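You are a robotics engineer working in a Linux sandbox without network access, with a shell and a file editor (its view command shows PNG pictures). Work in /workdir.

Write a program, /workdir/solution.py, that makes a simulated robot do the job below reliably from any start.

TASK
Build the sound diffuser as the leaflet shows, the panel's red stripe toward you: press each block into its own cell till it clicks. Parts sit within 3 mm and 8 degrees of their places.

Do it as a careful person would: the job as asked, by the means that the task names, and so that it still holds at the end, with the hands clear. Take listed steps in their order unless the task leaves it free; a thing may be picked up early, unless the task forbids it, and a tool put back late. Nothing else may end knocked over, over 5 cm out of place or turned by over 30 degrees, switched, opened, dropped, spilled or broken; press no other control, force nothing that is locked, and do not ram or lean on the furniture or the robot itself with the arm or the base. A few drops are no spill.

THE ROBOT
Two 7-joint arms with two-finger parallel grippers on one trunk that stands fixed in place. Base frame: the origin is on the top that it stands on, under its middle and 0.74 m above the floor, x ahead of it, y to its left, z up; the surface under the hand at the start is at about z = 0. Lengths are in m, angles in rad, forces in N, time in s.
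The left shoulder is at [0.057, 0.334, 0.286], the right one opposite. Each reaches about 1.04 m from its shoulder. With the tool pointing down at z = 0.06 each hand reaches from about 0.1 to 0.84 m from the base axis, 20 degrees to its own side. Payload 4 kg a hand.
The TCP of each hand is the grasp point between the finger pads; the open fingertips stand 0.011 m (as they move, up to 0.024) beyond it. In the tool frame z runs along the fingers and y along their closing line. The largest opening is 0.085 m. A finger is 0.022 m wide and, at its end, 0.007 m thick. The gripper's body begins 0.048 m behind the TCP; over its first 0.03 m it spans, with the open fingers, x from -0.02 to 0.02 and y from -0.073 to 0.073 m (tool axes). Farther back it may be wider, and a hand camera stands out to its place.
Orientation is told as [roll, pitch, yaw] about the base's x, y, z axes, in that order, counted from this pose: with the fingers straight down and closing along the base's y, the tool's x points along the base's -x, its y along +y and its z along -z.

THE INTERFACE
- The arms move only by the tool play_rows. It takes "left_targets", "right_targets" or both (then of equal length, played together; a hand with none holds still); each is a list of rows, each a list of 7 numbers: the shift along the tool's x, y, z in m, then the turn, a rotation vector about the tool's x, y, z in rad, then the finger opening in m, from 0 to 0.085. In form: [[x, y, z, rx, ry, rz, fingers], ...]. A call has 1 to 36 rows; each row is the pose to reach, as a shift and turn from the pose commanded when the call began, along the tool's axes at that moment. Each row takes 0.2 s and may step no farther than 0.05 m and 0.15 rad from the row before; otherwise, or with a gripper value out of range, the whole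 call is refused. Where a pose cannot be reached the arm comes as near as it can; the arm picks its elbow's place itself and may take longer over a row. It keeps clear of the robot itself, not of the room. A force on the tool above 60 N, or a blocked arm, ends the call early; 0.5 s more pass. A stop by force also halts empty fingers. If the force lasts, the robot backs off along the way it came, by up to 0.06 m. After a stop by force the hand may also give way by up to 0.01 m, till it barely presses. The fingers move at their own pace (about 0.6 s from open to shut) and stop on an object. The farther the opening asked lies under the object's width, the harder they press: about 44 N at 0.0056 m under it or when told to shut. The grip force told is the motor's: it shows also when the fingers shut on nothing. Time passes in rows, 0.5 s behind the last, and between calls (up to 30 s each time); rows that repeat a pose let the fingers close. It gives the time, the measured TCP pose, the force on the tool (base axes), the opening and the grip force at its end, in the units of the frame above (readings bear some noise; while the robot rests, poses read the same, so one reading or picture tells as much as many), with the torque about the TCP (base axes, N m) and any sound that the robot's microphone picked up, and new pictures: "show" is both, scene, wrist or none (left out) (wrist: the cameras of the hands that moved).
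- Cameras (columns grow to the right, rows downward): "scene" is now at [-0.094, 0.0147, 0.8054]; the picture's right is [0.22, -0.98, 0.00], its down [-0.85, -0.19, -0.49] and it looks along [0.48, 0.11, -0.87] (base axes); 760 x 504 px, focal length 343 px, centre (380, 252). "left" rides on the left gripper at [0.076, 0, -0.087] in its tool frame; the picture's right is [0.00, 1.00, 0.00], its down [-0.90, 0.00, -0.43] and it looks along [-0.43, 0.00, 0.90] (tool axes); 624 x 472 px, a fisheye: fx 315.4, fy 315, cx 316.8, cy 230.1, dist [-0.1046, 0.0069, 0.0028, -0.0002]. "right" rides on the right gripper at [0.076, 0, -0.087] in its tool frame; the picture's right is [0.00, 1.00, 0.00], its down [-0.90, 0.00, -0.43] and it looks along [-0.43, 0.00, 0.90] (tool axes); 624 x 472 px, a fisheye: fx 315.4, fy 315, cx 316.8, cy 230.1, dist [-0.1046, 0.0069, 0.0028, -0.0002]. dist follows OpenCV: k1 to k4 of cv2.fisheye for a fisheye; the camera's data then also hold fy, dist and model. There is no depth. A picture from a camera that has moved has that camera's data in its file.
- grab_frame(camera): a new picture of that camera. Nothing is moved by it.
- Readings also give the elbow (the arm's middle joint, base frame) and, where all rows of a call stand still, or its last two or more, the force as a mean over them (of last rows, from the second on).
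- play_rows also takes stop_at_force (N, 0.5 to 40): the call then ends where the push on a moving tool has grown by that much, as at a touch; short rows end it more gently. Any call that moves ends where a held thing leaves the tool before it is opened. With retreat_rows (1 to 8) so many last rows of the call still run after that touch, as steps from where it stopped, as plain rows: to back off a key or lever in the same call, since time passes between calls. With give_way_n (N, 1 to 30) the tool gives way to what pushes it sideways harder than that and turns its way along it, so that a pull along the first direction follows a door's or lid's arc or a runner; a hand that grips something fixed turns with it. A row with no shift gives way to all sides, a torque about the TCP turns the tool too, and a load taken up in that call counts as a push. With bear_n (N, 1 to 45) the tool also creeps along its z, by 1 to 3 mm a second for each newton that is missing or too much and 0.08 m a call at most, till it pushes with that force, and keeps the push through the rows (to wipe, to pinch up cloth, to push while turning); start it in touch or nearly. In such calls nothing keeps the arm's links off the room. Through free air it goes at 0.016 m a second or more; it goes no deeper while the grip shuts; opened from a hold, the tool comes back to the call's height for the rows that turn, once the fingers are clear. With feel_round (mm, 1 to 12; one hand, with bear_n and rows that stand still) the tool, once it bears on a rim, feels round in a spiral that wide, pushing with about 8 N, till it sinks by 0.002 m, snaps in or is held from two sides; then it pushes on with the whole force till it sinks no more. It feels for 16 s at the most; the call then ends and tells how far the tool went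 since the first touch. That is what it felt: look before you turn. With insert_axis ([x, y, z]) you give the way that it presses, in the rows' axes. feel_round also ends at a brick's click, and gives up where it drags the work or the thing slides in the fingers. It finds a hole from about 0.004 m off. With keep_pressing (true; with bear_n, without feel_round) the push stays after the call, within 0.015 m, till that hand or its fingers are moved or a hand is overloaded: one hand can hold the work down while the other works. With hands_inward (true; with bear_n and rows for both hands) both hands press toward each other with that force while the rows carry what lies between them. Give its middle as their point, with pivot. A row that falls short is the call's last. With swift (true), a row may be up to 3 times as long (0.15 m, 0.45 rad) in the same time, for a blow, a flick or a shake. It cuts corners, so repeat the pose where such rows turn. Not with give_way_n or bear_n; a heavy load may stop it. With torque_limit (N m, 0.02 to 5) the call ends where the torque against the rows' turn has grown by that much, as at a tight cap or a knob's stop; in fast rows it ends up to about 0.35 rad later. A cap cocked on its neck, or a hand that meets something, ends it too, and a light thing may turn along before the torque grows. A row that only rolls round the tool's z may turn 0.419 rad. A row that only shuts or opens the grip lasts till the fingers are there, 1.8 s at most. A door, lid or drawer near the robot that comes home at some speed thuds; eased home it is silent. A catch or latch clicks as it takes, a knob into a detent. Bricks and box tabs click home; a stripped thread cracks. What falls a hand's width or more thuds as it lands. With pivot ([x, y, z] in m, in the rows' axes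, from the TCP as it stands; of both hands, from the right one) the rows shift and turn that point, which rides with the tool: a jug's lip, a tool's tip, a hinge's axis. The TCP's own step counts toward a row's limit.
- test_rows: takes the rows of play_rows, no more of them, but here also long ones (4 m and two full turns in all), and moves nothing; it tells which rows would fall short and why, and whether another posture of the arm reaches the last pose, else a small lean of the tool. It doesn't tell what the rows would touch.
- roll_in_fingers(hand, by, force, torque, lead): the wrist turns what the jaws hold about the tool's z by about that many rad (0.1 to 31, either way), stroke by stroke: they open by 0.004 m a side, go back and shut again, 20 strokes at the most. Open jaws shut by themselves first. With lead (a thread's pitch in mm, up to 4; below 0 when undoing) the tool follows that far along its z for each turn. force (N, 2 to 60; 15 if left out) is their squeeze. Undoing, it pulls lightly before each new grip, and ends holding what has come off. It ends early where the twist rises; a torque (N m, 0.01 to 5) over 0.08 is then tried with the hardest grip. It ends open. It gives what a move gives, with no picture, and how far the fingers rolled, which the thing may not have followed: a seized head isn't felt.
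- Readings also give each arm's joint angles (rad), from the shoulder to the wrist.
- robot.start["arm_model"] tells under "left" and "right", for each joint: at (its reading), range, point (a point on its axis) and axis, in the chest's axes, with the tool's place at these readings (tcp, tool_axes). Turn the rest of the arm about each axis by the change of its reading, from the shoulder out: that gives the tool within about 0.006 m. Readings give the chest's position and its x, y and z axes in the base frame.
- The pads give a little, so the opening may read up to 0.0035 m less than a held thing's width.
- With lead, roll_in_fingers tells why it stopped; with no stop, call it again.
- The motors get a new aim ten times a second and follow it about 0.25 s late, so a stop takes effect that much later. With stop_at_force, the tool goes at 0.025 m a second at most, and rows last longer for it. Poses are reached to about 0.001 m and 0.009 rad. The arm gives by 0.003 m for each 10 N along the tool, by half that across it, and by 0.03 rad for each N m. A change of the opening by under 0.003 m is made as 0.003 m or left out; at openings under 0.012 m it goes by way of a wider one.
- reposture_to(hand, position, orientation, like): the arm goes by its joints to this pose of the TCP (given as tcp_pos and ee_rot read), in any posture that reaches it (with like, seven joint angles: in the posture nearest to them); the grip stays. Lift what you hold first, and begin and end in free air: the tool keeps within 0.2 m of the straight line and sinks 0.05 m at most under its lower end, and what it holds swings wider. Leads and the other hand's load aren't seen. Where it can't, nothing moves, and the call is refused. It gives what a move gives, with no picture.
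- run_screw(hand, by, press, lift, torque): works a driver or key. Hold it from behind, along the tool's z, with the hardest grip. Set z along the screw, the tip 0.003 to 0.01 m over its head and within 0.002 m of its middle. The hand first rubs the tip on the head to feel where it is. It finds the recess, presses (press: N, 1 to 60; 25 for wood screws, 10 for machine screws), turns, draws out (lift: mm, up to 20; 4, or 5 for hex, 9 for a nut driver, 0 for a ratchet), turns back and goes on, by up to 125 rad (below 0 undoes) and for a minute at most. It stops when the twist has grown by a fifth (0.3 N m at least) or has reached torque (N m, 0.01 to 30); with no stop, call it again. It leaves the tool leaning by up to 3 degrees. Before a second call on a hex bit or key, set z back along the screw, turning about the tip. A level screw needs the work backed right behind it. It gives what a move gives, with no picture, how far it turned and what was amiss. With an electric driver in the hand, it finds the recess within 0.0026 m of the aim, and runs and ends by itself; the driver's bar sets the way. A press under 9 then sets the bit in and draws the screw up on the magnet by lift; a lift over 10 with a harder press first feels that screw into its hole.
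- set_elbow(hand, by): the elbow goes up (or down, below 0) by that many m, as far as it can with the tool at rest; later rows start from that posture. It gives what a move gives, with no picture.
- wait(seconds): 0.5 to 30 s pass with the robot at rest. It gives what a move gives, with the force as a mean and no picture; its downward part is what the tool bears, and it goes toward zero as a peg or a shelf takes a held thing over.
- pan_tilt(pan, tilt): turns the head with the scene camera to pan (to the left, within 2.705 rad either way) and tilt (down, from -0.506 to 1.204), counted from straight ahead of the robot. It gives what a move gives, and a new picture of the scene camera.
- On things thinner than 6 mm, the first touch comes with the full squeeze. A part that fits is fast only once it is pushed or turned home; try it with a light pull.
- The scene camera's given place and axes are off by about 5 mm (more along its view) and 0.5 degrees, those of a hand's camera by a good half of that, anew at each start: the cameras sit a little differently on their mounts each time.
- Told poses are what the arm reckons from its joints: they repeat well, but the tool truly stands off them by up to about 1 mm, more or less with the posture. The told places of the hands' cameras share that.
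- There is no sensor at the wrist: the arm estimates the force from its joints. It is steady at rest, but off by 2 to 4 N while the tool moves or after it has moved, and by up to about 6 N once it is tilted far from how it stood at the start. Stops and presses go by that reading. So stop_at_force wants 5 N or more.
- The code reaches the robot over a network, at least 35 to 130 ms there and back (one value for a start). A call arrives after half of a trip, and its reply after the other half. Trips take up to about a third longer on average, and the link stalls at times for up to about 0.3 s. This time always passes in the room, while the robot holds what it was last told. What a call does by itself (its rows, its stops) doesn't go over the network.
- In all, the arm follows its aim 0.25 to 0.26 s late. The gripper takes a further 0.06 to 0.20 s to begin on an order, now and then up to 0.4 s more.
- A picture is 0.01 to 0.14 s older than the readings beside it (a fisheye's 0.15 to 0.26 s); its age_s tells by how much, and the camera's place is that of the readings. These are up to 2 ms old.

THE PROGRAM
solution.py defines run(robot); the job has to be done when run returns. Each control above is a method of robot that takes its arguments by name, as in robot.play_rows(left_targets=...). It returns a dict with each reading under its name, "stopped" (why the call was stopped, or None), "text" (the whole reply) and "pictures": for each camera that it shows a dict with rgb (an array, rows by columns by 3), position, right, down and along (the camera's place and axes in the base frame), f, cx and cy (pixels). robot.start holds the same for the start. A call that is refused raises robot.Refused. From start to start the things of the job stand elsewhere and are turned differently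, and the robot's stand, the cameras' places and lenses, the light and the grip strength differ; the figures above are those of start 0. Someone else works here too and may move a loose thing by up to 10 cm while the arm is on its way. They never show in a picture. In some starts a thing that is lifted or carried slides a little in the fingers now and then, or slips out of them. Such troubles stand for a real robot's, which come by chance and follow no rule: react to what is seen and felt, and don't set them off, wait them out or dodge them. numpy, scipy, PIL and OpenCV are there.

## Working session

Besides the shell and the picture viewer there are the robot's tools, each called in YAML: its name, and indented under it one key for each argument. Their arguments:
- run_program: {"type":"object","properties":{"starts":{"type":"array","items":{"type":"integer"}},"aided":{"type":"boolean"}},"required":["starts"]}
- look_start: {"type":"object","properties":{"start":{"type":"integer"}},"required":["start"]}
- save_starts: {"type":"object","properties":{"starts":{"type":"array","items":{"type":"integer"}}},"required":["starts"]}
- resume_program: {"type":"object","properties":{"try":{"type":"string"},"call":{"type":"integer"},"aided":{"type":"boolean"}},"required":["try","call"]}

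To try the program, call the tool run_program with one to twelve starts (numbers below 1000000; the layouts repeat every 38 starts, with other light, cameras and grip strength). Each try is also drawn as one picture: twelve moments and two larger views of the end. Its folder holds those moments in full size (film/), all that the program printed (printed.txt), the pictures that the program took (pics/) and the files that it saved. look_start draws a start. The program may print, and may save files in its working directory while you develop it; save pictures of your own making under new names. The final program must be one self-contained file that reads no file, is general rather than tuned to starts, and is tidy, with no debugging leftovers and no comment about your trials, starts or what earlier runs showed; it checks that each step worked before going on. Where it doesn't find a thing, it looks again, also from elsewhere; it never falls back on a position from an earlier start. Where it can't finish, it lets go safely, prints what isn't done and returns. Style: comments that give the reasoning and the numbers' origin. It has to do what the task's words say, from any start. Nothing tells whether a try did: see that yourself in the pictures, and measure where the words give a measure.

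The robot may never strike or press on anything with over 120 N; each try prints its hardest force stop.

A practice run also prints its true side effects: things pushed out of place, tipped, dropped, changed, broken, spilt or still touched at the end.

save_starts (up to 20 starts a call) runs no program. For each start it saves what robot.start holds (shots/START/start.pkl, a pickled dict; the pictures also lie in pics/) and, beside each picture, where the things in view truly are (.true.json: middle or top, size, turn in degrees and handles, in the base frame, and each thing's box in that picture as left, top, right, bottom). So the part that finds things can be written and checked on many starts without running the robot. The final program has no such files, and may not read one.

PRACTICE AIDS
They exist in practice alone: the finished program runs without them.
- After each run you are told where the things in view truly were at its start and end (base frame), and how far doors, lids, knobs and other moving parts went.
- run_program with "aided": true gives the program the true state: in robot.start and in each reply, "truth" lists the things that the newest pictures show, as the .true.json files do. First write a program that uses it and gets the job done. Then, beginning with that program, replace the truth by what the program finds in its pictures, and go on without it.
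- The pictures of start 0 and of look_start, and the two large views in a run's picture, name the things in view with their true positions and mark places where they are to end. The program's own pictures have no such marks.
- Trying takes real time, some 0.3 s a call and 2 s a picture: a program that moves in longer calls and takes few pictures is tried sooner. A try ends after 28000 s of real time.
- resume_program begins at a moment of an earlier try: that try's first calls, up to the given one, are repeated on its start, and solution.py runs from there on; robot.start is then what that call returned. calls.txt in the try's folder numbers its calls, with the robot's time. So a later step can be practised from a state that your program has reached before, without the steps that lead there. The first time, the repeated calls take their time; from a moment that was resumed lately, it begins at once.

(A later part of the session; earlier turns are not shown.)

run_program:
  starts: [3,0,10]
  aided: true

```text
start 3: the program ran to its end; ended at 1507 s after 707 calls; force stops 0; side effects: none; picture: runs/011_start3/film.png
truly, at the start (base frame, m): white diffuser block middle [0.155, 0.059, 0.024], turned 93.0 degrees; white diffuser block middle [0.156, 0.005, 0.024], turned -11.0 degrees; white diffuser block middle [0.261, 0.187, 0.015], turned 9.0 degrees; white diffuser block middle [0.575, 0.002, 0.024], turned -8.0 degrees; white diffuser block middle [0.593, 0.279, 0.015], turned -22.0 degrees; yellow diffuser block middle [0.778, 0.164, 0.019], turned -53.0 degrees; yellow diffuser block middle [0.186, 0.162, 0.024], turned 139.0 degrees; yellow diffuser block middle [0.228, 0.048, 0.028], turned 160.0 degrees; yellow diffuser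 block middle [0.672, 0.051, 0.028], turned 5.0 degrees; teal diffuser block middle [0.031, 0.136, 0.019], turned -84.0 degrees; teal diffuser block middle [0.568, 0.155, 0.019], turned -174.0 degrees; teal diffuser block middle [0.74, 0.045, 0.028], turned -22.0 degrees; teal diffuser block middle [0.429, -0.149, 0.028], turned -87.0 degrees; brown diffuser block middle [0.105, -0.1, 0.062], turned -180.0 degrees; brown diffuser block middle [0.218, -0.052, 0.028], turned -65.0 degrees; brown diffuser block middle [0.666, -0.1, 0.062], turned -179.0 degrees
truly, at the end (base frame, m): white diffuser block middle [0.337, 0.011, 0.042], turned 90.0 degrees; white diffuser block middle [0.421, -0.073, 0.042], turned 0.0 degrees; white diffuser block middle [0.379, 0.053, 0.042], turned 0.0 degrees; white diffuser block middle [0.505, 0.011, 0.042], turned 0.0 degrees; white diffuser block middle [0.463, -0.031, 0.042], turned 0.0 degrees; yellow diffuser block middle [0.379, -0.031, 0.055], turned -90.0 degrees; yellow diffuser block middle [0.337, 0.053, 0.055], turned 90.0 degrees; yellow diffuser block middle [0.421, 0.011, 0.055], turned 89.0 degrees; yellow diffuser block middle [0.505, -0.073, 0.055], turned 90.0 degrees; teal diffuser block middle [0.337, -0.031, 0.067], turned 0.0 degrees; teal diffuser block middle [0.463, 0.011, 0.067], turned 90.0 degrees; teal diffuser block middle [0.505, 0.053, 0.067], turned 90.0 degrees; teal diffuser block middle [0.379, -0.073, 0.067], turned 0.0 degrees; brown diffuser block middle [0.379, 0.011, 0.08], turned 180.0 degrees; brown diffuser block middle [0.421, 0.053, 0.08], turned 0.0 degrees; brown diffuser block middle [0.505, -0.031, 0.08], turned -180.0 degrees
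 1.0 err [0.7 1.9 3.1] w 38.1 head -0.0 tilt 90
[643 1377]   load  shift [ 2.1  0.2 -0.4] turn 0.1 err [2.7 1.8 2.8] w 38.1 head -0.0 tilt 91
[645 1381]     r 7.0 [258.2 218.1  39.3] F [0.5 0.7 1.4] w 38.1 g 20  touch by as much as was asked; the commanded pose now lies o
[647 1384]  set down [260. 220.  19.] lying
[647 1384] fetch brown [5, 4, 4, 4]
[649 1386]  take right brown [257.9 220.1  19. ] err [-0.1  1.1  0. ] h1 cost 4.8 sure 2.0 head -0.0 lean 30
[654 1396]   load  shift [ 0.9 -2.  -0. ] turn 1.2 err [0.7 1.9 1.2] w 38.1 head -0.0 tilt 90
[656 1400]   load  shift [-1.2 -0.1 -0.2] turn 0.8 err [2.1 1.6 0.3] w 38.1 head -0.0 tilt 1
[658 1404]     r 7.0 [216.1 212.   73.4] F [ 1.8 -1.4  1.6] w 38.1 g 20  touch by as much as was asked; the commanded pose now lies o
[660 1407]  set down [200.  220.   52.5] up
[660 1407] fetch brown [5, 4, 4, 4]
[663 1412]  take right brown [197.8 220.7  52.5] err [-0.2  1.7 -0.5] h0 cost 0.0 sure 1.9 head 0.0 lean 0
[670 1427]   load  shift [ 0.8 -1.9 -1.7] turn 0.3 err [-0.2  2.1  1.1] w 38.1 head -0.4 tilt 1
[672 1434]     r 9.0 [420.1  54.  135. ] F [ 0.1 -0.4  0.9] w 38.1 g 21  touch by as much as was asked; the commanded pose now lies o
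[673 1436]     r 19.0 [421.1  53.6 121.2] F [ 1.4 -3.6 15.9] w 38.1 g 20 snap None
[673 1436]   lowered True click True off seat [  0.8  -0.1 -10.9] block at [420.8  55.6  79.5]
[676 1440] fetch brown [5, 4, 4, 4]
[680 1450]  take left brown [751.7 -71.4  28. ] err [246.7 -40.4 -52. ] h1 cost 4.6 sure 1.9 head 0.0 lean 30
[685 1460]   load  shift [ 1.  -0.8 -1.8] turn 0.3 err [247.3 -39.6  20.3] w 38.1 head 0.0 
[687 1465]   load  shift [0.6 0.9 0. ] turn 0.7 err [ 80.3 146.7  42.2] w 38.1 head 0.0 
[689 1469]     l 7.0 [506.7 213.2  74.7] F [-1.3 -1.6  0.8] w 38.1 g 21  touch by as much as was asked; the commanded pose now lies o
[691 1472]  set down [500.  200.   52.5] up
[691 1472] fetch brown [5, 4, 4, 4]
[693 1475]  take left brown [498.7 199.1  52.5] err [ 77.7 146.1 -27.5] h0 cost 0.0 sure 1.9 head 0.1 lean 0
[700 1489]   load  shift [-0.4  0.5 -2.1] turn 0.1 err [-42.6 -39.9 121.9] w 38.1 head 2.1 
[702 1496]     l 9.0 [462.4 -71.2 135.6] F [-1.3  0.5  0.6] w 38.1 g 20  touch by as much as was asked; the commanded pose now lies o
[703 1499]     l 19.0 [462.7 -72.1 123.4] F [-3.4 -0.4 15.3] w 38.1 g 21 snap None
[703 1499]   lowered True click True off seat [ 0.8 -1.7 -8.5] block at [462.4 -70.3  79.5]
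Done: every block is pressed home in its cell.
[707 1507] end; cpu 118

start 0: the program ran to its end; ended at 1304 s after 665 calls; force stops 0; side effects: none; picture: runs/011_start0/film.png
truly, at the start (base frame, m): white diffuser block middle [0.258, 0.112, 0.024], turned -48.0 degrees; white diffuser block middle [0.207, 0.014, 0.024], turned 20.0 degrees; white diffuser block middle [0.241, 0.221, 0.015], turned -117.0 degrees; white diffuser block middle [0.612, 0.07, 0.024], turned -168.0 degrees; white diffuser block middle [0.728, 0.126, 0.024], turned -16.0 degrees; yellow diffuser block middle [0.812, -0.027, 0.019], turned 123.0 degrees; yellow diffuser block middle [0.064, 0.122, 0.027], turned -180.0 degrees; yellow diffuser block middle [0.116, 0.06, 0.028], turned 86.0 degrees; yellow diffuser block middle [0.6, 0.173, 0.019], turned -171.0 degrees; teal diffuser block middle [0.367, 0.151, 0.025], turned 90.0 degrees; teal diffuser block middle [0.74, 0.014, 0.028], turned -2.0 degrees; teal diffuser block middle [0.532, 0.143, 0.026], turned 90.0 degrees; teal diffuser block middle [0.445, -0.148, 0.028], turned -86.0 degrees; brown diffuser block middle [0.105, -0.1, 0.062], turned -180.0 degrees; brown diffuser block middle [0.166, -0.119, 0.028], turned -102.0 degrees; brown diffuser block middle [0.666, -0.1, 0.062], turned -179.0 degrees
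truly, at the end (base frame, m): 
ose now lies o
[597 1197]  set down [400. 220.  19.] lying
[597 1197] fetch teal [5, 4, 4, 4]
[599 1199]  take left teal [399.  221.5  19. ] err None h2 cost 6.0 sure 2.0 head 9.9 lean 0
[604 1209]   load  shift [ 0.8 -0.5 -1. ] turn 0.9 err None w 38.1 head -9.9 
[606 1211]   load  shift [ 1.4  0.  -0. ] turn 0.0 err None w 38.1 head -10.1 
[608 1214]     l 7.0 [396.9 220.8  40. ] F [-1.1  0.8  0.3] w 38.1 g 43  touch by as much as was asked; the commanded pose now lies o
[610 1217]  set down [400. 220.  19.] lying
[610 1217] fetch teal [5, 4, 4, 4]
[612 1219]  take left teal [398.8 221.6  19. ] err None h2 cost 6.0 sure 2.0 head -10.1 lean 0
[617 1229]   load  shift [-0.2 -0.3 -1.4] turn 0.8 err None w 38.1 head -10.3 
[619 1231]   load  shift [2.2 0.3 0.5] turn 0.0 err None w 38.1 head -10.3 
[621 1234]     l 7.0 [397.9 220.6  39.6] F [-0.1  2.8  0.5] w 38.1 g 43  touch by as much as was asked; the commanded pose now lies o
[623 1238]  set down [400. 220.  19.] lying
[623 1238] fetch teal [5, 4, 4, 4]
[625 1239]  take left teal [398.2 221.2  19. ] err None h2 cost 6.0 sure 1.9 head 10.3 lean 0
[630 1249]   load  shift [ 0.5 -0.4 -1.6] turn 0.9 err None w 38.1 head -10.3 
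[632 1251]   load  shift [ 1.3 -0.  -0.1] turn 0.0 err None w 38.1 head -10.3 
[634 1254]     l 7.0 [397.4 220.7  40.4] F [-1.3  1.2  0.1] w 38.1 g 43  touch by as much as was asked; the commanded pose now lies o
[636 1258]  set down [400. 220.  19.] lying
[636 1258] fetch teal [5, 4, 4, 4]
[638 1259]  take left teal [398.5 221.4  19. ] err None h2 cost 6.0 sure 2.0 head 10.3 lean 0
[643 1269]   load  shift [-0.9 -0.5 -0.6] turn 1.1 err None w 38.1 head -10.9 
[645 1271]   load  shift [1.8 0.4 0.1] turn 0.1 err None w 38.1 head -11.4 
[647 1274]     l 7.0 [399.  220.8  40.2] F [-0.9  0.3 -0.2] w 38.1 g 43  touch by as much as was asked; the commanded pose now lies o
[649 1278]  set down [400. 220.  19.] lying
[649 1278] fetch teal [5, 4, 4, 4]
[651 1279]  take left teal [399.7 221.6  19. ] err None h2 cost 6.0 sure 2.0 head 11.4 lean 0
[656 1289]   load  shift [ 1.7 -0.6 -0.7] turn 0.6 err None w 38.1 head -12.3 
[658 1292]   load  shift [ 0.3  0.1 -0. ] turn 0.0 err None w 38.1 head -12.9 
[660 1295]     l 7.0 [397.1 220.9  39.5] F [ 0.9 -1.   1.2] w 38.1 g 43  touch by as much as was asked; the commanded pose now lies o
[662 1298]  set down [400. 220.  19.] lying
Stopped: a teal block cannot be placed
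Not done. Blocks still to press in: {'teal': 3, 'brown': 4}
[665 1304] end; cpu 110

start 10: the program ran to its end; ended at 1354 s after 644 calls; force stops 0; side effects: none; picture: runs/011_start10/film.png
truly, at the start (base frame, m): white diffuser block middle [0.132, 0.072, 0.024], turned -2.0 degrees; white diffuser block middle [0.368, 0.151, 0.02], turned 57.0 degrees; white diffuser block middle [0.157, 0.252, 0.015], turned -78.0 degrees; white diffuser block middle [0.505, 0.236, 0.015], turned 104.0 degrees; white diffuser block middle [0.682, 0.026, 0.024], turned -178.0 degrees; yellow diffuser block middle [0.688, 0.098, 0.028], turned -93.0 degrees; yellow diffuser block middle [0.24, -0.011, 0.028], turned -55.0 degrees; yellow diffuser block middle [0.196, 0.178, 0.019], turned 55.0 degrees; yellow diffuser block middle [0.741, 0.157, 0.019], turned -21.0 degrees; teal diffuser block middle [0.133, -0.02, 0.028], turned -88.0 degrees; teal diffuser block middle [0.587, -0.043, 0.028], turned -81.0 degrees; teal diffuser block middle [0.831, -0.052, 0.019], turned -152.0 degrees; teal diffuser block middle [0.314, -0.16, 0.026], turned -90.0 degrees; brown diffuser block middle [0.053, -0.145, 0.026], turned -180.0 degrees; brown diffuser block middle [0.157, -0.139, 0.028], turned -110.0 degrees; brown diffuser block middle [0.666, -0.1, 0.062], turned -179.0 degrees
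truly, at the end (base frame, m): white diffuser block middle [0.336, 0.012, 0.042], turned 0.0 degrees; white diffuser block middle [0.378, 0.054, 0.042], turned 90.0 degrees; white diffuser block middle [0.419, -0.072, 0.042], turned -90.0 degrees; white diffuser block middle [0.504, 0.012, 0.042], turned 90.0 degrees; white diffuser block middle [0.461, -0.03, 0.042], turned -179.0 degrees; yellow diffuser block middle [0.377, -0.03, 0.055], turned 0.0 degrees; yellow diffuser block middle [0.336, 0.054, 0.055], turned 90.0 degrees; teal diffuser block middle [0.504, 0.054, 0.067], turned 180.0 degrees; teal diffuser block middle [0.462, 0.012, 0.067], turned 90.0 degrees; teal diffuser block middle [0.335, -0.03, 0.067], turned 180.0 degrees; teal diffuser block middle [0.377, -0.072, 0.067], turned -90.0 degrees; brown diffuser block middle [0.461, -0.072, 0.08], turned 0.0 degrees; brown diffuser block middle [0.378, 0.012, 0.08], turned 180.0 degrees; brown diffuser block middle [0.503, -0.03, 0.08], turned -180.0 degrees; brown diffuser block middle [0.42, 0.054, 0.08], turned -180.0 degrees
] F [-0.6 -0.2  1.2] w 38.1 g 28 snap touch by as much as was asked; the commanded pose now lies o
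[583 1232]   lowered True click True off seat [ 0.4 -0.3  1. ] block at [420.6  53.   79.5]
[586 1235] fetch brown [5, 4, 4, 4]
[588 1238]  take right brown [ 158.3 -140.8   28.4] err [ 1.3 -1.8  0.4] h1 cost 4.3 sure 1.9 head 2.0 lean 29
[593 1248]   load  shift [-0.7  1.6 -1.1] turn 0.2 err [ 1.8 -1.1  1.3] w 38.1 head 2.3 tilt 90
[595 1253]   load  shift [ 0.3 -0.2  1.7] turn 0.0 err [-0.4 -0.8 -0.1] w 38.1 head 4.3 tilt 1
[597 1257]     r 7.0 [281.4 181.9  59.6] F [-1.3  2.4 -0.9] w 38.1 g 29  touch by as much as was asked; the commanded pose now lies o
[599 1260]  set down [300.  180.   52.5] up
[599 1260] fetch brown [5, 4, 4, 4]
[601 1263]  take right brown [301.1 180.8  52.6] err [ 1.1 -1.2 -0.4] h0 cost 0.0 sure 1.9 head 5.4 lean 0
[607 1275]   load  shift [ 0.7  1.4 -1.2] turn 0.2 err [ 1.7 -1.9  1.7] w 38.1 head 7.4 tilt 1
[609 1282]     r 9.0 [378.8  11.9 135.7] F [-0.4 -0.1  1.6] w 38.1 g 28  touch by as much as was asked; the commanded pose now lies o
[610 1284]     r 19.0 [378.9  12.1 132.8] F [ 0.4 -1.1 -1.3] w 38.1 g 28 snap touch by as much as was asked; the commanded pose now lies o
[610 1284]   lowered True click True off seat [-0.   0.2  0.1] block at [379.4  10.6  79.5]
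[613 1288] fetch brown [5, 4, 4, 4]
[615 1291]  take right brown [  54.5 -145.7   26.6] err [ 1.5 -0.7  0.6] h1 cost 4.6 sure 1.9 head 2.0 lean 38
[620 1301]   load  shift [-0.7  1.9  0.3] turn 0.7 err [ 1.2 -1.6  0.9] w 38.1 head 2.0 tilt 83
[622 1308]   load  shift [-0.8 -2.6 -1.2] turn 0.5 err [ 2.  -1.   1.2] w 38.1 head 2.0 tilt 0
[624 1312]     r 7.0 [193.  179.7  61. ] F [ 0.6 -2.1  0.9] w 38.1 g 28  touch by as much as was asked; the commanded pose now lies o
[626 1315]  set down [180.  180.   52.5] up
[626 1315] fetch brown [5, 4, 4, 4]
[629 1321]  take right brown [180.  180.2  52.5] err [ 2.  -0.8 -0.5] h0 cost 0.0 sure 1.9 head 2.2 lean 0
[636 1336]   load  shift [-0.4 -0.3  0.1] turn 1.1 err [ 2.3 -1.1 -0.4] w 38.1 head 3.7 tilt 0
[638 1344]     r 9.0 [461.9 -72.5 134.8] F [-1.   0.8  1.8] w 38.1 g 28  touch by as much as was asked; the commanded pose now lies o
[639 1346]     r 19.0 [462.7 -72.5 131.8] F [-2.1  2.3 -1.4] w 38.1 g 28 snap touch by as much as was asked; the commanded pose now lies o
[639 1346]   lowered True click True off seat [ 0.6  0.4 -1.3] block at [463.7 -73.2  79.5]
Done: every block is pressed home in its cell.
[644 1354] end; cpu 101
```

```bash
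cd /workdir; grep -v "^\[[0-9 ]*\]     [lr] \(7\|9\).0" runs/011_start0/printed.txt | cut -c1-150 | sed -n 1,175p
```

```text
[2 10]    reposture_to r  [ 320.  -500.2  320.2] F [-0.2  1.1  0.5] w 85.1 g 0  None
[13 31] calibrated left [ 1.   0.2 -4.9 -0.3 -1.1  0.8] [419.9  -7.9   0.1]
[30 68] calibrated right [ 1.9 -1.3 -0.5 -6.4 -1.2 -0.9] [419.7  -8.6  -0.1]
[38 86] survey 1 plan True [5, 4, 4, 4] cpu 30
[38 86] fetch white [5, 4, 4, 4]
[40 115]  take right white [206.9  15.8  24. ] err [-0.1  1.8  0. ] h0 cost 0.0 sure 3.1 head 0.0 lean 0
[46 128]   load  shift [ 1.3  1.7 -0.8] turn 1.4 err [-0.7  1.2  1.2] w 38.1 head 0.2 tilt 0
[49 134]     r 19.0 [335.6  10.4  65.6] F [ 0.4 -0.8  1.3] w 38.1 g 43 snap touch by as much as was asked; the commanded pose now lies o
[49 134]   lowered True click True off seat [ 0.3 -0.8  1.3] block at [335.5  13.   42. ]
[52 137] fetch white [5, 4, 4, 4]
[54 140]  take right white [258. 113.  24.] err [-0.  1.  0.] h0 cost 0.0 sure 2.8 head 0.0 lean 0
[60 153]   load  shift [-0.2 -0.8 -0.8] turn 2.3 err [-0.5  0.7  0.7] w 38.1 head 1.5 tilt 0
[63 161]     r feel [378.4  54.8  65.5] F [-0.1  0.2  0.3] w 38.1 g 43 snap it sank and bears again, or is held from two sides; the comm
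[63 161]   lowered True click True off seat [-0.6 -1.7  1.3] block at [378.2  55.1  42. ]
[66 164] fetch white [5, 4, 4, 4]
[68 166]  take right white [241.  221.9  15.5] err [-0.   0.9  0.5] h0 cost 0.0 sure 3.3 head 0.0 lean 2
[74 181]   load  shift [ 0.5 -0.6 -0.1] turn 2.6 err [0.  0.7 0.4] w 38.1 head 1.9 tilt 2
[77 201]     r feel [463.8 -28.6  66.8] F [-1.9 -1.4  0.1] w 38.1 g 43 snap it sank and bears again, or is held from two sides; the comm
[77 201]   lowered True click True off seat [1.4 0.2 1. ] block at [461.8 -29.4  42. ]
[80 204] fetch white [5, 4, 4, 4]
[82 206]  take right white [611.9  71.   24. ] err [-0.1  0.   0. ] h0 cost 0.0 sure 3.1 head 0.0 lean 0
[88 219]   load  shift [-0.3 -0.9  0. ] turn 2.3 err [-0.4  0.4  0.1] w 38.1 head 1.3 tilt 1
[91 226]     r 19.0 [504.9  14.9  65.7] F [-0.3 -1.1  2.4] w 38.1 g 44 snap touch by as much as was asked; the commanded pose now lies o
[91 226]   lowered True click True off seat [-0.6 -0.9  0.7] block at [504.6  14.5  42. ]
[94 229] fetch white [5, 4, 4, 4]
[98 239]  take left white [728.  128.2  24. ] err [-0.   1.2  0. ] h1 cost 3.7 sure 3.2 head 0.0 lean 15
[103 249]   load  shift [-0.3 -0.9 -0.6] turn 0.4 err [-1.1  1.3  0.6] w 38.1 head 0.0 tilt 0
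[105 253]   load  shift [ 0.  -0.4  1.1] turn 1.0 err [0.2 1.6 2.4] w 38.1 head 1.4 tilt 2
[109 260]  set down [460. 240.  15.] up
[109 260] fetch white [5, 4, 4, 4]
[111 262]  take left white [460.2 239.7  15. ] err [-0.8  1.7  0. ] h0 cost 0.0 sure 3.2 head 1.4 lean 0
[117 276]   load  shift [ 0.  -0.9 -1. ] turn 1.1 err [-0.9  1.5  1.1] w 38.1 head 3.4 tilt 1
[120 283]     l 19.0 [420.4 -71.8  66.5] F [-2.3 -0.4  1.4] w 38.1 g 43 snap touch by as much as was asked; the commanded pose now lies o
[120 283]   lowered True click True off seat [-0.4 -1.3  1.3] block at [421.4 -69.6  42. ]
[123 287] fetch yellow [5, 4, 4, 4]
[125 293]  take left yellow [599.7 173.8  19. ] err [-0.3  0.8  0. ] h1 cost 5.6 sure 1.9 head -0.0 lean 30
[130 303]   load  shift [-1.7  0.9 -0.3] turn 0.4 err [1.4 1.3 1.6] w 38.1 head -1.9 tilt 90
[132 306]   load  shift [-0.9 -0.   0.1] turn 0.1 err [0.8 2.2 1.9] w 38.1 head -3.9 tilt 90
[136 313]  set down [560. 280.  19.] lying
[136 313] fetch yellow [5, 4, 4, 4]
[139 320]  take left yellow [558.1 278.4  19. ] err [-0.9  0.4  0. ] h1 cost 4.6 sure 1.9 head 4.5 lean 30
[144 330]   load  shift [-0.6 -1.  -0.6] turn 1.5 err [-1.7  0.2  1.2] w 38.1 head 5.2 tilt 90
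[146 335]   load  shift [1.1 0.5 1.4] turn 0.4 err [ 0.2  1.2 -0.7] w 38.1 head 7.2 tilt 2
[150 342]  set down [540.  340.   27.5] up
[150 342] fetch yellow [5, 4, 4, 4]
[153 347]  take left yellow [540.  340.3  27.5] err [-1.   1.3 -0.5] h0 cost 0.0 sure 1.9 head 7.8 lean 0
[160 368]   load  shift [-0.3 -0.2 -1. ] turn 0.6 err [-0.3  1.6  1.7] w 38.1 head 9.8 tilt 0
[163 374]     l 19.0 [379.2 -29.3  84.7] F [0.  0.3 1.2] w 38.1 g 42 snap touch by as much as was asked; the commanded pose now lies o
[163 374]   lowered True click True off seat [-0.5 -0.4  1.5] block at [379.5 -28.5  54.5]
[166 378] fetch yellow [5, 4, 4, 4]
[170 393]  take right yellow [ 63.8 123.6  27.7] err [-0.2  1.6  0.7] h1 cost 4.6 sure 1.9 head 1.2 lean 9
[175 403]   load  shift [ 0.5 -1.7 11.9] turn 3.0 err [-1.1  1.9  1.3] w 38.1 head 1.8 tilt 66
[178 412]   load  shift [2.2 3.  1. ] turn 0.4 err [ 0.9  1.3 -0.1] w 38.1 head 3.8 tilt 0
[182 419]  set down [200.  240.   27.5] up
[182 419] fetch yellow [5, 4, 4, 4]
[185 427]  take right yellow [200.4 241.   27.5] err [ 0.4  2.  -0.5] h0 cost 0.0 sure 1.8 head 4.2 lean 0
[192 447]   load  shift [ 0.1  1.  -0.2] turn 0.6 err [-0.1  0.7  1.1] w 38.1 head 4.2 tilt 0
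[195 455]     r 19.0 [337.1  54.4  84.6] F [-0.7 -1.4  0.5] w 38.1 g 43 snap touch by as much as was asked; the commanded pose now lies o
[195 455]   lowered True click True off seat [-0.1 -0.6  1.5] block at [336.3  54.7  54.5]
[200 470]    reposture_to r  [ 320.  -499.9  320.4] F [-0.9  1.2 -0.4] w 85.1 g 0  None
[200 470] fetch yellow [5, 4, 4, 4]
[204 480]  take right yellow [115.9  60.3  28. ] err [-0.1  0.3  0. ] h1 cost 5.4 sure 2.0 head 0.0 lean 30
[209 490]   load  shift [ 0.4 -1.2 -1.4] turn 0.0 err [0.1 0.4 1.2] w 38.1 head 0.0 tilt 90
[211 496]   load  shift [-2.1  1.1  4.4] turn 1.8 err [ 0.4  0.1 -0.1] w 38.1 head -2.0 tilt 178
Trying again: no way for the right arm
[214 509]   load  shift [-0.1  0.3  0. ] turn 0.2 err [ 0.1  0.6 -0. ] w 38.1 head -4.0 tilt 178
[216 518]   load  shift [ 0.2 -0.2 -0.1] turn 0.3 err [-0.  -0.6  0. ] w 38.1 head -5.0 tilt 179
[220 525]  set down [160.  180.   27.5] up
[223 537]    reposture_to r  [ 320.3 -500.3  320.1] F [-0.6  2.1  0.5] w 85.1 g 0  None
[223 537] fetch yellow [5, 4, 4, 4]
[226 544]  take left yellow [159.7 182.5  28. ] err None h2 cost 7.6 sure 1.9 head -5.0 lean 61
[231 554]   load  shift [-1.8  1.4  0.9] turn 1.1 err [-0.1  1.9 -1.2] w 38.1 head -5.7 tilt 180
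[234 562]   load  shift [-1.2 -0.5 -0.4] turn 0.1 err [-0.2  2.   1.8] w 38.1 head -7.3 tilt 90
[238 569]  set down [420. 260.  19.] lying
[238 569] fetch yellow [5, 4, 4, 4]
[242 578]  take left yellow [418.4 258.6  19. ] err [-0.6  0.6  0. ] h1 cost 4.6 sure 1.9 head 7.7 lean 30
[247 589]   load  shift [-1.3 -0.6  0.1] turn 1.1 err [-1.4  0.3  1.3] w 38.1 head 8.1 tilt 90
[249 594]   load  shift [0.4 1.3 1.6] turn 0.2 err [ 0.1  0.8 -0.6] w 38.1 head 10.1 tilt 1
[253 600]  set down [420.  300.   27.5] up
[255 610]    reposture_to l  [319.6 500.4 319.9] F [ 1.5 -0.1 -2.3] w 85.1 g 0  None
[255 610] fetch yellow [5, 4, 4, 4]
[257 613]  take left yellow [419.  299.7  27.5] err [-1.   0.7 -0.5] h0 cost 0.0 sure 1.9 head 10.7 lean 0
[264 627]   load  shift [-0.8 -0.9 -0.5] turn 0.9 err [-1.1  1.2  1.1] w 38.1 head 12.7 tilt 1
[267 635]     l 19.0 [420.3  12.2  84.5] F [-4.2 -3.9  1.1] w 38.1 g 43 snap touch by as much as was asked; the commanded pose now lies o
[267 635]   lowered True click True off seat [-0.3 -0.9  1.3] block at [420.5  14.   54.5]
[270 638] fetch yellow [5, 4, 4, 4]
[272 645]  take left yellow [811.1 -26.9  19. ] err [-0.9  0.1  0. ] h1 cost 7.4 sure 1.9 head 0.0 lean 32
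[277 656]   load  shift [-1.5  0.5  0.3] turn 0.9 err [0.6 0.1 0.9] w 38.1 head -0.3 tilt 90
[279 662]   load  shift [ 0.4 -0.6  1.2] turn 0.0 err [-0.3  0.6 -0.9] w 38.1 head -1.0 tilt 179
[282 668]   load  shift [-0.3 -0.6 -1.4] turn 0.0 err [-1.1 -0.6  1.2] w 38.1 head -2.0 tilt 90
[286 675]  set down [460. 260.  19.] lying
[286 675] fetch yellow [5, 4, 4, 4]
[290 684]  take left yellow [460.4 262.1  19. ] err [0.4 2.1 0. ] h1 cost 4.6 sure 1.8 head 2.7 lean 30
[295 695]   load  shift [ 0.   0.6 -1.6] turn 0.0 err [-0.6  1.8  1.8] w 38.1 head 3.8 tilt 90
[297 700]   load  shift [ 1.1  0.1 -1.4] turn 0.0 err [-0.6  2.4  1. ] w 38.1 head 4.5 tilt 1
[301 707]  set down [440.  240.   27.5] up
[301 707] fetch yellow [5, 4, 4, 4]
[304 712]  take left yellow [440.1 240.5  27.5] err [ 0.1  2.5 -0.5] h0 cost 0.0 sure 1.8 head 5.0 lean 0
[311 728]   load  shift [0.2 0.2 0.1] turn 1.4 err [-0.6  1.7 -0.2] w 38.1 head 5.0 tilt 0
[314 736]     l 19.0 [505.4 -70.5  84.3] F [-0.7  0.5  0.3] w 38.1 g 42 snap touch by as much as was asked; the commanded pose now lies o
[314 736]   lowered True click True off seat [-0.8 -0.1  0.6] block at [506.  -70.   54.5]
[317 739] fetch teal [5, 4, 4, 4]
[319 743]  take left teal [741.3  15.9  28. ] err [0.3 0.9 0. ] h1 cost 4.4 sure 1.9 head 0.1 lean 30
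[324 753]   load  shift [ 0.3  0.9 -0.9] turn 0.1 err [-0.3  1.5  1. ] w 38.1 head 0.9 tilt 90
[326 758]   load  shift [-4.3  0.3  1.9] turn 1.4 err [-0.4  2.4  0.8] w 38.1 head 1.4 tilt 2
[330 765]  set down [460. 240.  40.] up
[330 765] fetch teal [5, 4, 4, 4]
[333 770]  take left teal [461.  240.3  40. ] err [-0.   1.3  0. ] h0 cost 0.0 sure 1.9 head 1.5 lean 0
[340 785]   load  shift [ 0.6  0.4 -0.1] turn 0.3 err [-0.7  1.4  0.4] w 38.1 head 2.8 tilt 1
[343 792]     l 19.0 [504.5  56.8 109.4] F [0.  1.5 0.3] w 38.1 g 43 snap touch by as much as was asked; the commanded pose now lies o
[343 792]   lowered True click True off seat [-0.3 -0.4  0.5] block at [504.4  56.8  67. ]
[346 795] fetch teal [5, 4, 4, 4]
[348 799]  take left teal [531.7 145.6  27. ] err [-0.3  1.6  1. ] h1 cost 4.4 sure 1.9 head 0.0 lean 55
[353 808]   load  shift [0.6 1.2 1.8] turn 4.5 err [-1.6  0.7  0.4] w 38.1 head 0.0 tilt 81
[356 816]   load  shift [-0.1  0.1  0.7] turn 1.5 err [-0.9  0.8 -0.2] w 38.1 head 0.0 tilt 174
[360 822]  set down [620. 240.  40.] up
[362 833]    reposture_to l  [320.3 500.1 320. ] F [ 0.2  0.  -0.9] w 85.1 g 0  None
[362 833] fetch teal [5, 4, 4, 4]
[364 836]  take left teal [623.3 240.8  40. ] err [-0.7  0.8  0. ] h0 cost 0.0 sure 2.0 head -0.0 lean 0
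[370 848]   load  shift [-1.  -0.9  0.2] turn 0.4 err [-0.7  1.5 -0.1] w 38.1 head -1.0 tilt 179
[372 851]   load  shift [0.1 0.  0.1] turn 0.0 err [-0.4  1.2  0.5] w 38.1 head -1.5 tilt 180
[376 858]  set down [540. 180.  40.] up
[376 858] fetch teal [5, 4, 4, 4]
[378 860]  take left teal [366.7 152.1  25.9] err None h2 cost 6.0 sure 1.9 head -0.0 lean 13
[383 870]   load  shift [-0.2  0.2 -0.3] turn 1.0 err None w 38.5 head -1.1 
[385 872]   load  shift [ 1.7 -0.1  0.2] turn 0.0 err None w 38.5 head -2.0 
[389 879]  set down [400. 220.  19.] lying
[389 879] fetch teal [5, 4, 4, 4]
[391 881]  take left teal [399.1 221.3  19. ] err None h2 cost 6.0 sure 2.0 head 2.0 lean 0
[396 891]   load  shift [-0.  -0.4 -1.2] turn 0.9 err None w 38.1 head -2.0 
[398 892]   load  shift [1.8 0.  0.1] turn 0.2 err None w 38.1 head -2.0 
[402 899]  set down [400. 220.  19.] lying
[402 899] fetch teal [5, 4, 4, 4]
[404 900]  take left teal [399.2 220.9  19. ] err None h2 cost 6.0 sure 2.0 head 2.0 lean 0
[409 910]   load  shift [-1.2 -0.7 -0.9] turn 0.8 err None w 38.1 head -2.0 
[411 912]   load  shift [2.2 0.  0.4] turn 0.0 err None w 38.1 head -2.3 
[415 919]  set down [400. 220.  19.] lying
[415 919] fetch teal [5, 4, 4, 4]
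[417 920]  take left teal [397.9 221.5  19. ] err None h2 cost 6.0 sure 2.0 head -2.3 lean 0
[422 930]   load  shift [ 2.4 -0.7 -1. ] turn 0.7 err None w 38.1 head -2.1 
[424 932]   load  shift [0.1 0.2 0.4] turn 0.3 err None w 38.1 head -2.2 
[428 939]  set down [400. 220.  19.] lying
[428 939] fetch teal [5, 4, 4, 4]
[430 940]  take left teal [399.4 221.   19. ] err None h2 cost 6.0 sure 2.0 head -2.2 lean 0
[435 950]   load  shift [-0.  -0.6 -0.8] turn 0.8 err None w 38.1 head -2.3 
[437 952]   load  shift [ 1.9  0.4 -0.1] turn 0.0 err None w 38.1 head -2.7 
[441 958]  set down [400. 220.  19.] lying
[441 958] fetch teal [5, 4, 4, 4]
[443 960]  take left teal [398.9 220.9  19. ] err None h2 cost 6.0 sure 2.0 head -2.7 lean 0
[448 970]   load  shift [ 1.7 -0.4 -0.7] turn 0.7 err None w 38.1 head -3.7 
[450 972]   load  shift [ 0.3  0.1 -0.5] turn 0.1 err None w 38.1 head -4.2 
[454 978]  set down [400. 220.  19.] lying
[454 978] fetch teal [5, 4, 4, 4]
[456 980]  take left teal [398.1 221.5  19. ] err None h2 cost 6.0 sure 2.0 head 4.2 lean 0
[461 990]   load  shift [ 0.4 -0.4 -1.2] turn 0.8 err None w 38.1 head -4.2 
[463 991]   load  shift [ 1.7 -0.2 -0.1] turn 0.1 err None w 38.1 head -4.1 
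[467 998]  set down [400. 220.  19.] lying
[467 998] fetch teal [5, 4, 4, 4]
[469 999]  take left teal [398.7 221.2  19. ] err None h2 cost 6.0 sure 2.0 head -4.1 lean 0
[474 1009]   load  shift [-0.8 -0.4 -1.1] turn 0.4 err None w 38.1 head -4.4 
[476 1011]   load  shift [ 1.7 -0.  -0. ] turn 0.1 err None w 38.1 head -4.7 
[480 1017]  set down [400. 220.  19.] lying
[480 1017] fetch teal [5, 4, 4, 4]
[482 1019]  take left teal [399.5 221.3  19. ] err None h2 cost 6.0 sure 2.0 head 4.7 lean 0
[487 1029]   load  shift [-0.3 -0.5 -0.5] turn 1.3 err None w 38.1 head -5.1 
[489 1031]   load  shift [ 1.6  0.  -0.6] turn 0.0 err None w 38.1 head -5.5 
[493 1038]  set down [400. 220.  19.] lying
[493 1038] fetch teal [5, 4, 4, 4]
[495 1039]  take left teal [399.1 221.6  19. ] err None h2 cost 6.0 sure 2.0 head -5.5 lean 0
[500 1049]   load  shift [ 2.1 -0.3 -1.1] turn 0.9 err None w 38.1 head -5.5 
[502 1051]   load  shift [-0.2 -0.1  0.1] turn 0.0 err None w 38.1 head -5.5 
[506 1058]  set down [400. 220.  19.] lying
[506 1058] fetch teal [5, 4, 4, 4]
[508 1060]  take left teal [398.6 221.2  19. ] err None h2 cost 6.0 sure 2.0 head 5.5 lean 0
[513 1070]   load  shift [-0.1 -0.5 -0.7] turn 0.9 err None w 38.1 head -5.5 
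```

View /workdir/runs/011_start10/film.png

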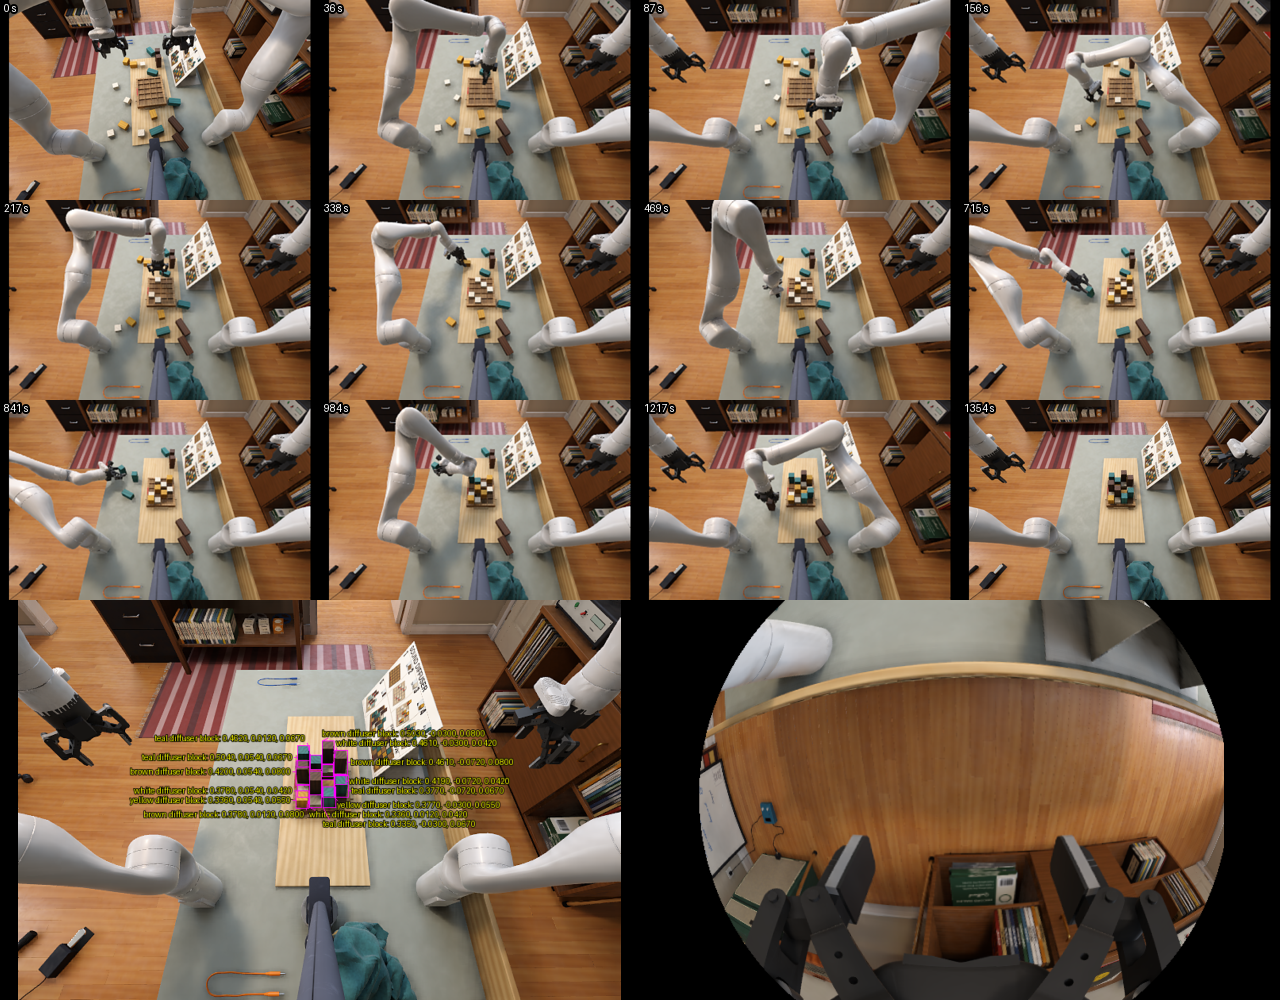

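```bash
cd /workdir/dev; cat dbgio.py t_dbg.py; ls /workdir/runs/011_start0 /workdir/runs/011_start0/pics | head -20; du -sh /workdir/runs; df -h /workdir | tail -1
```

```text
from core import *
import pickle
np.set_printoptions(precision=1,suppress=True,linewidth=170)
class FA:
    def __init__(s,d): s.pose=Pose(*d['pose']); s.width=d['width']
def metas(run): return pickle.load(open(f'/workdir/runs/{run}/dbg.pkl','rb'))['meta']
def armof(m): return m['state']['arms'][m['arm']=='right']
def rgb(m): return cv2.imdecode(m['jpg'],1)
def mkview(m,err=None):
    a=armof(m); held=[Block(a['held'][0],Pose(*a['held'][1])).box(.006).at(Pose(*a['pose']))] if a['held'] else []
    v=View(dict(m['lens'],rgb=rgb(m)),FA(a),Boxes.join(held)); e=a['err'] if err is None else err
    if e is not None: v.mount(e)
    return v
def mkbench(m):
    st=m['state']; b=Bench(Pose(*st['panel'])); b.sheet=st['sheet'] and Pose(*st['sheet']); b.seated=dict(st['seated'])
    for c,p,f in st['loose']: b.loose.append(Block(c,Pose(*p))); k=b.loose[-1]; k.seen_from,k.heading,k.sure=f if isinstance(f,tuple) else (f,0,2)
    return b
def draw(view,blocks,k=1,col=(255,0,255),im=None):
    if im is None:
        im=np.clip(np.exp(view.log)-4,0,255).astype(np.uint8)[...,::-1].copy(); im=cv2.resize(im,None,fx=k,fy=k,interpolation=cv2.INTER_CUBIC)
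    for b in blocks:
        c=b.box().corners()[0]
        for e in EDGES:
            P=c[e[0]]+(c[e[1]]-c[e[0]])*np.linspace(0,1,5)[:,None]
            if ((P-view.pose.p)@view.pose.R[:,2]).min()<0.02: continue
            cv2.polylines(im,[np.round(((view.project(P)+.5)*k-.5)*16).astype(np.int32)],False,col,1,cv2.LINE_AA,4)
    return im
def crop(im,uv,r,k=1):
    return cv2.getRectSubPix(im,(int(2*r*k),int(2*r*k)),(float((uv[0]+.5)*k),float((uv[1]+.5)*k)))
def sheet(ims,n,labels=None):
    ims=[i.copy() for i in ims]
    for i,l in zip(ims,labels or []): cv2.putText(i,str(l),(3,14),0,.45,(0,255,255),1)
    while len(ims)%n: ims.append(np.zeros_like(ims[0]))
    cv2.imwrite('/workdir/dev/v.jpg',np.vstack([np.hstack(ims[i:i+n]) for i in range(0,len(ims),n)]),[1,90])
from t_fake import *
import traceback
class B2(B):
    def go(s,arm,choices):
        ch=list(itertools.islice(choices,40))
        try: return super().go(arm,iter(ch))
        except Failed:
            print('NOWAY',traceback.extract_stack()[-2].name,arm.name,'held',arm.held and arm.held.colour,'n',len(ch),'q',arm.q,'at',arm.pose.p,'goal',ch and ch[0][0].p,ch and ch[0][0].R[:,2])
            if ch:
                o=s.obstacles(arm); print('    room',load_boxes(arm).at(arm.pose).gaps(o).min(),load_boxes(arm).at(ch[0][0]).gaps(o).min(),'w/o other',bool(route(arm,*ch[0][:2],s.bench.obstacles())))
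            raise
    def recover(s,f):
        if f==3 and not any(a.held for a in s.arms): print([(b.colour,b.pose.p,b.pose.R[:,2]) for b in s.bench.loose][:2]); raise KeyError
        super().recover(f)
for s in map(int,sys.argv[1:]):
    R=Fake(common.load(s)); b=B2(R); R.B=b; b.L=L[s]; b.t0=0; b.rng=np.random.default_rng(s)
    try: b.build()
    except KeyError: pass
/workdir/runs/011_start0:
calls.txt
dbg.pkl
film
film.png
pics
printed.txt
solution.py

/workdir/runs/011_start0/pics:
000_left.json
000_left.png
000_right.json
000_right.png
000_scene.json
000_scene.png
007_scene.json
007_scene.png
008_scene.json
008_scene.png
693M	/workdir/runs
/dev/vda        252G  2.2G   79G   3% /
```

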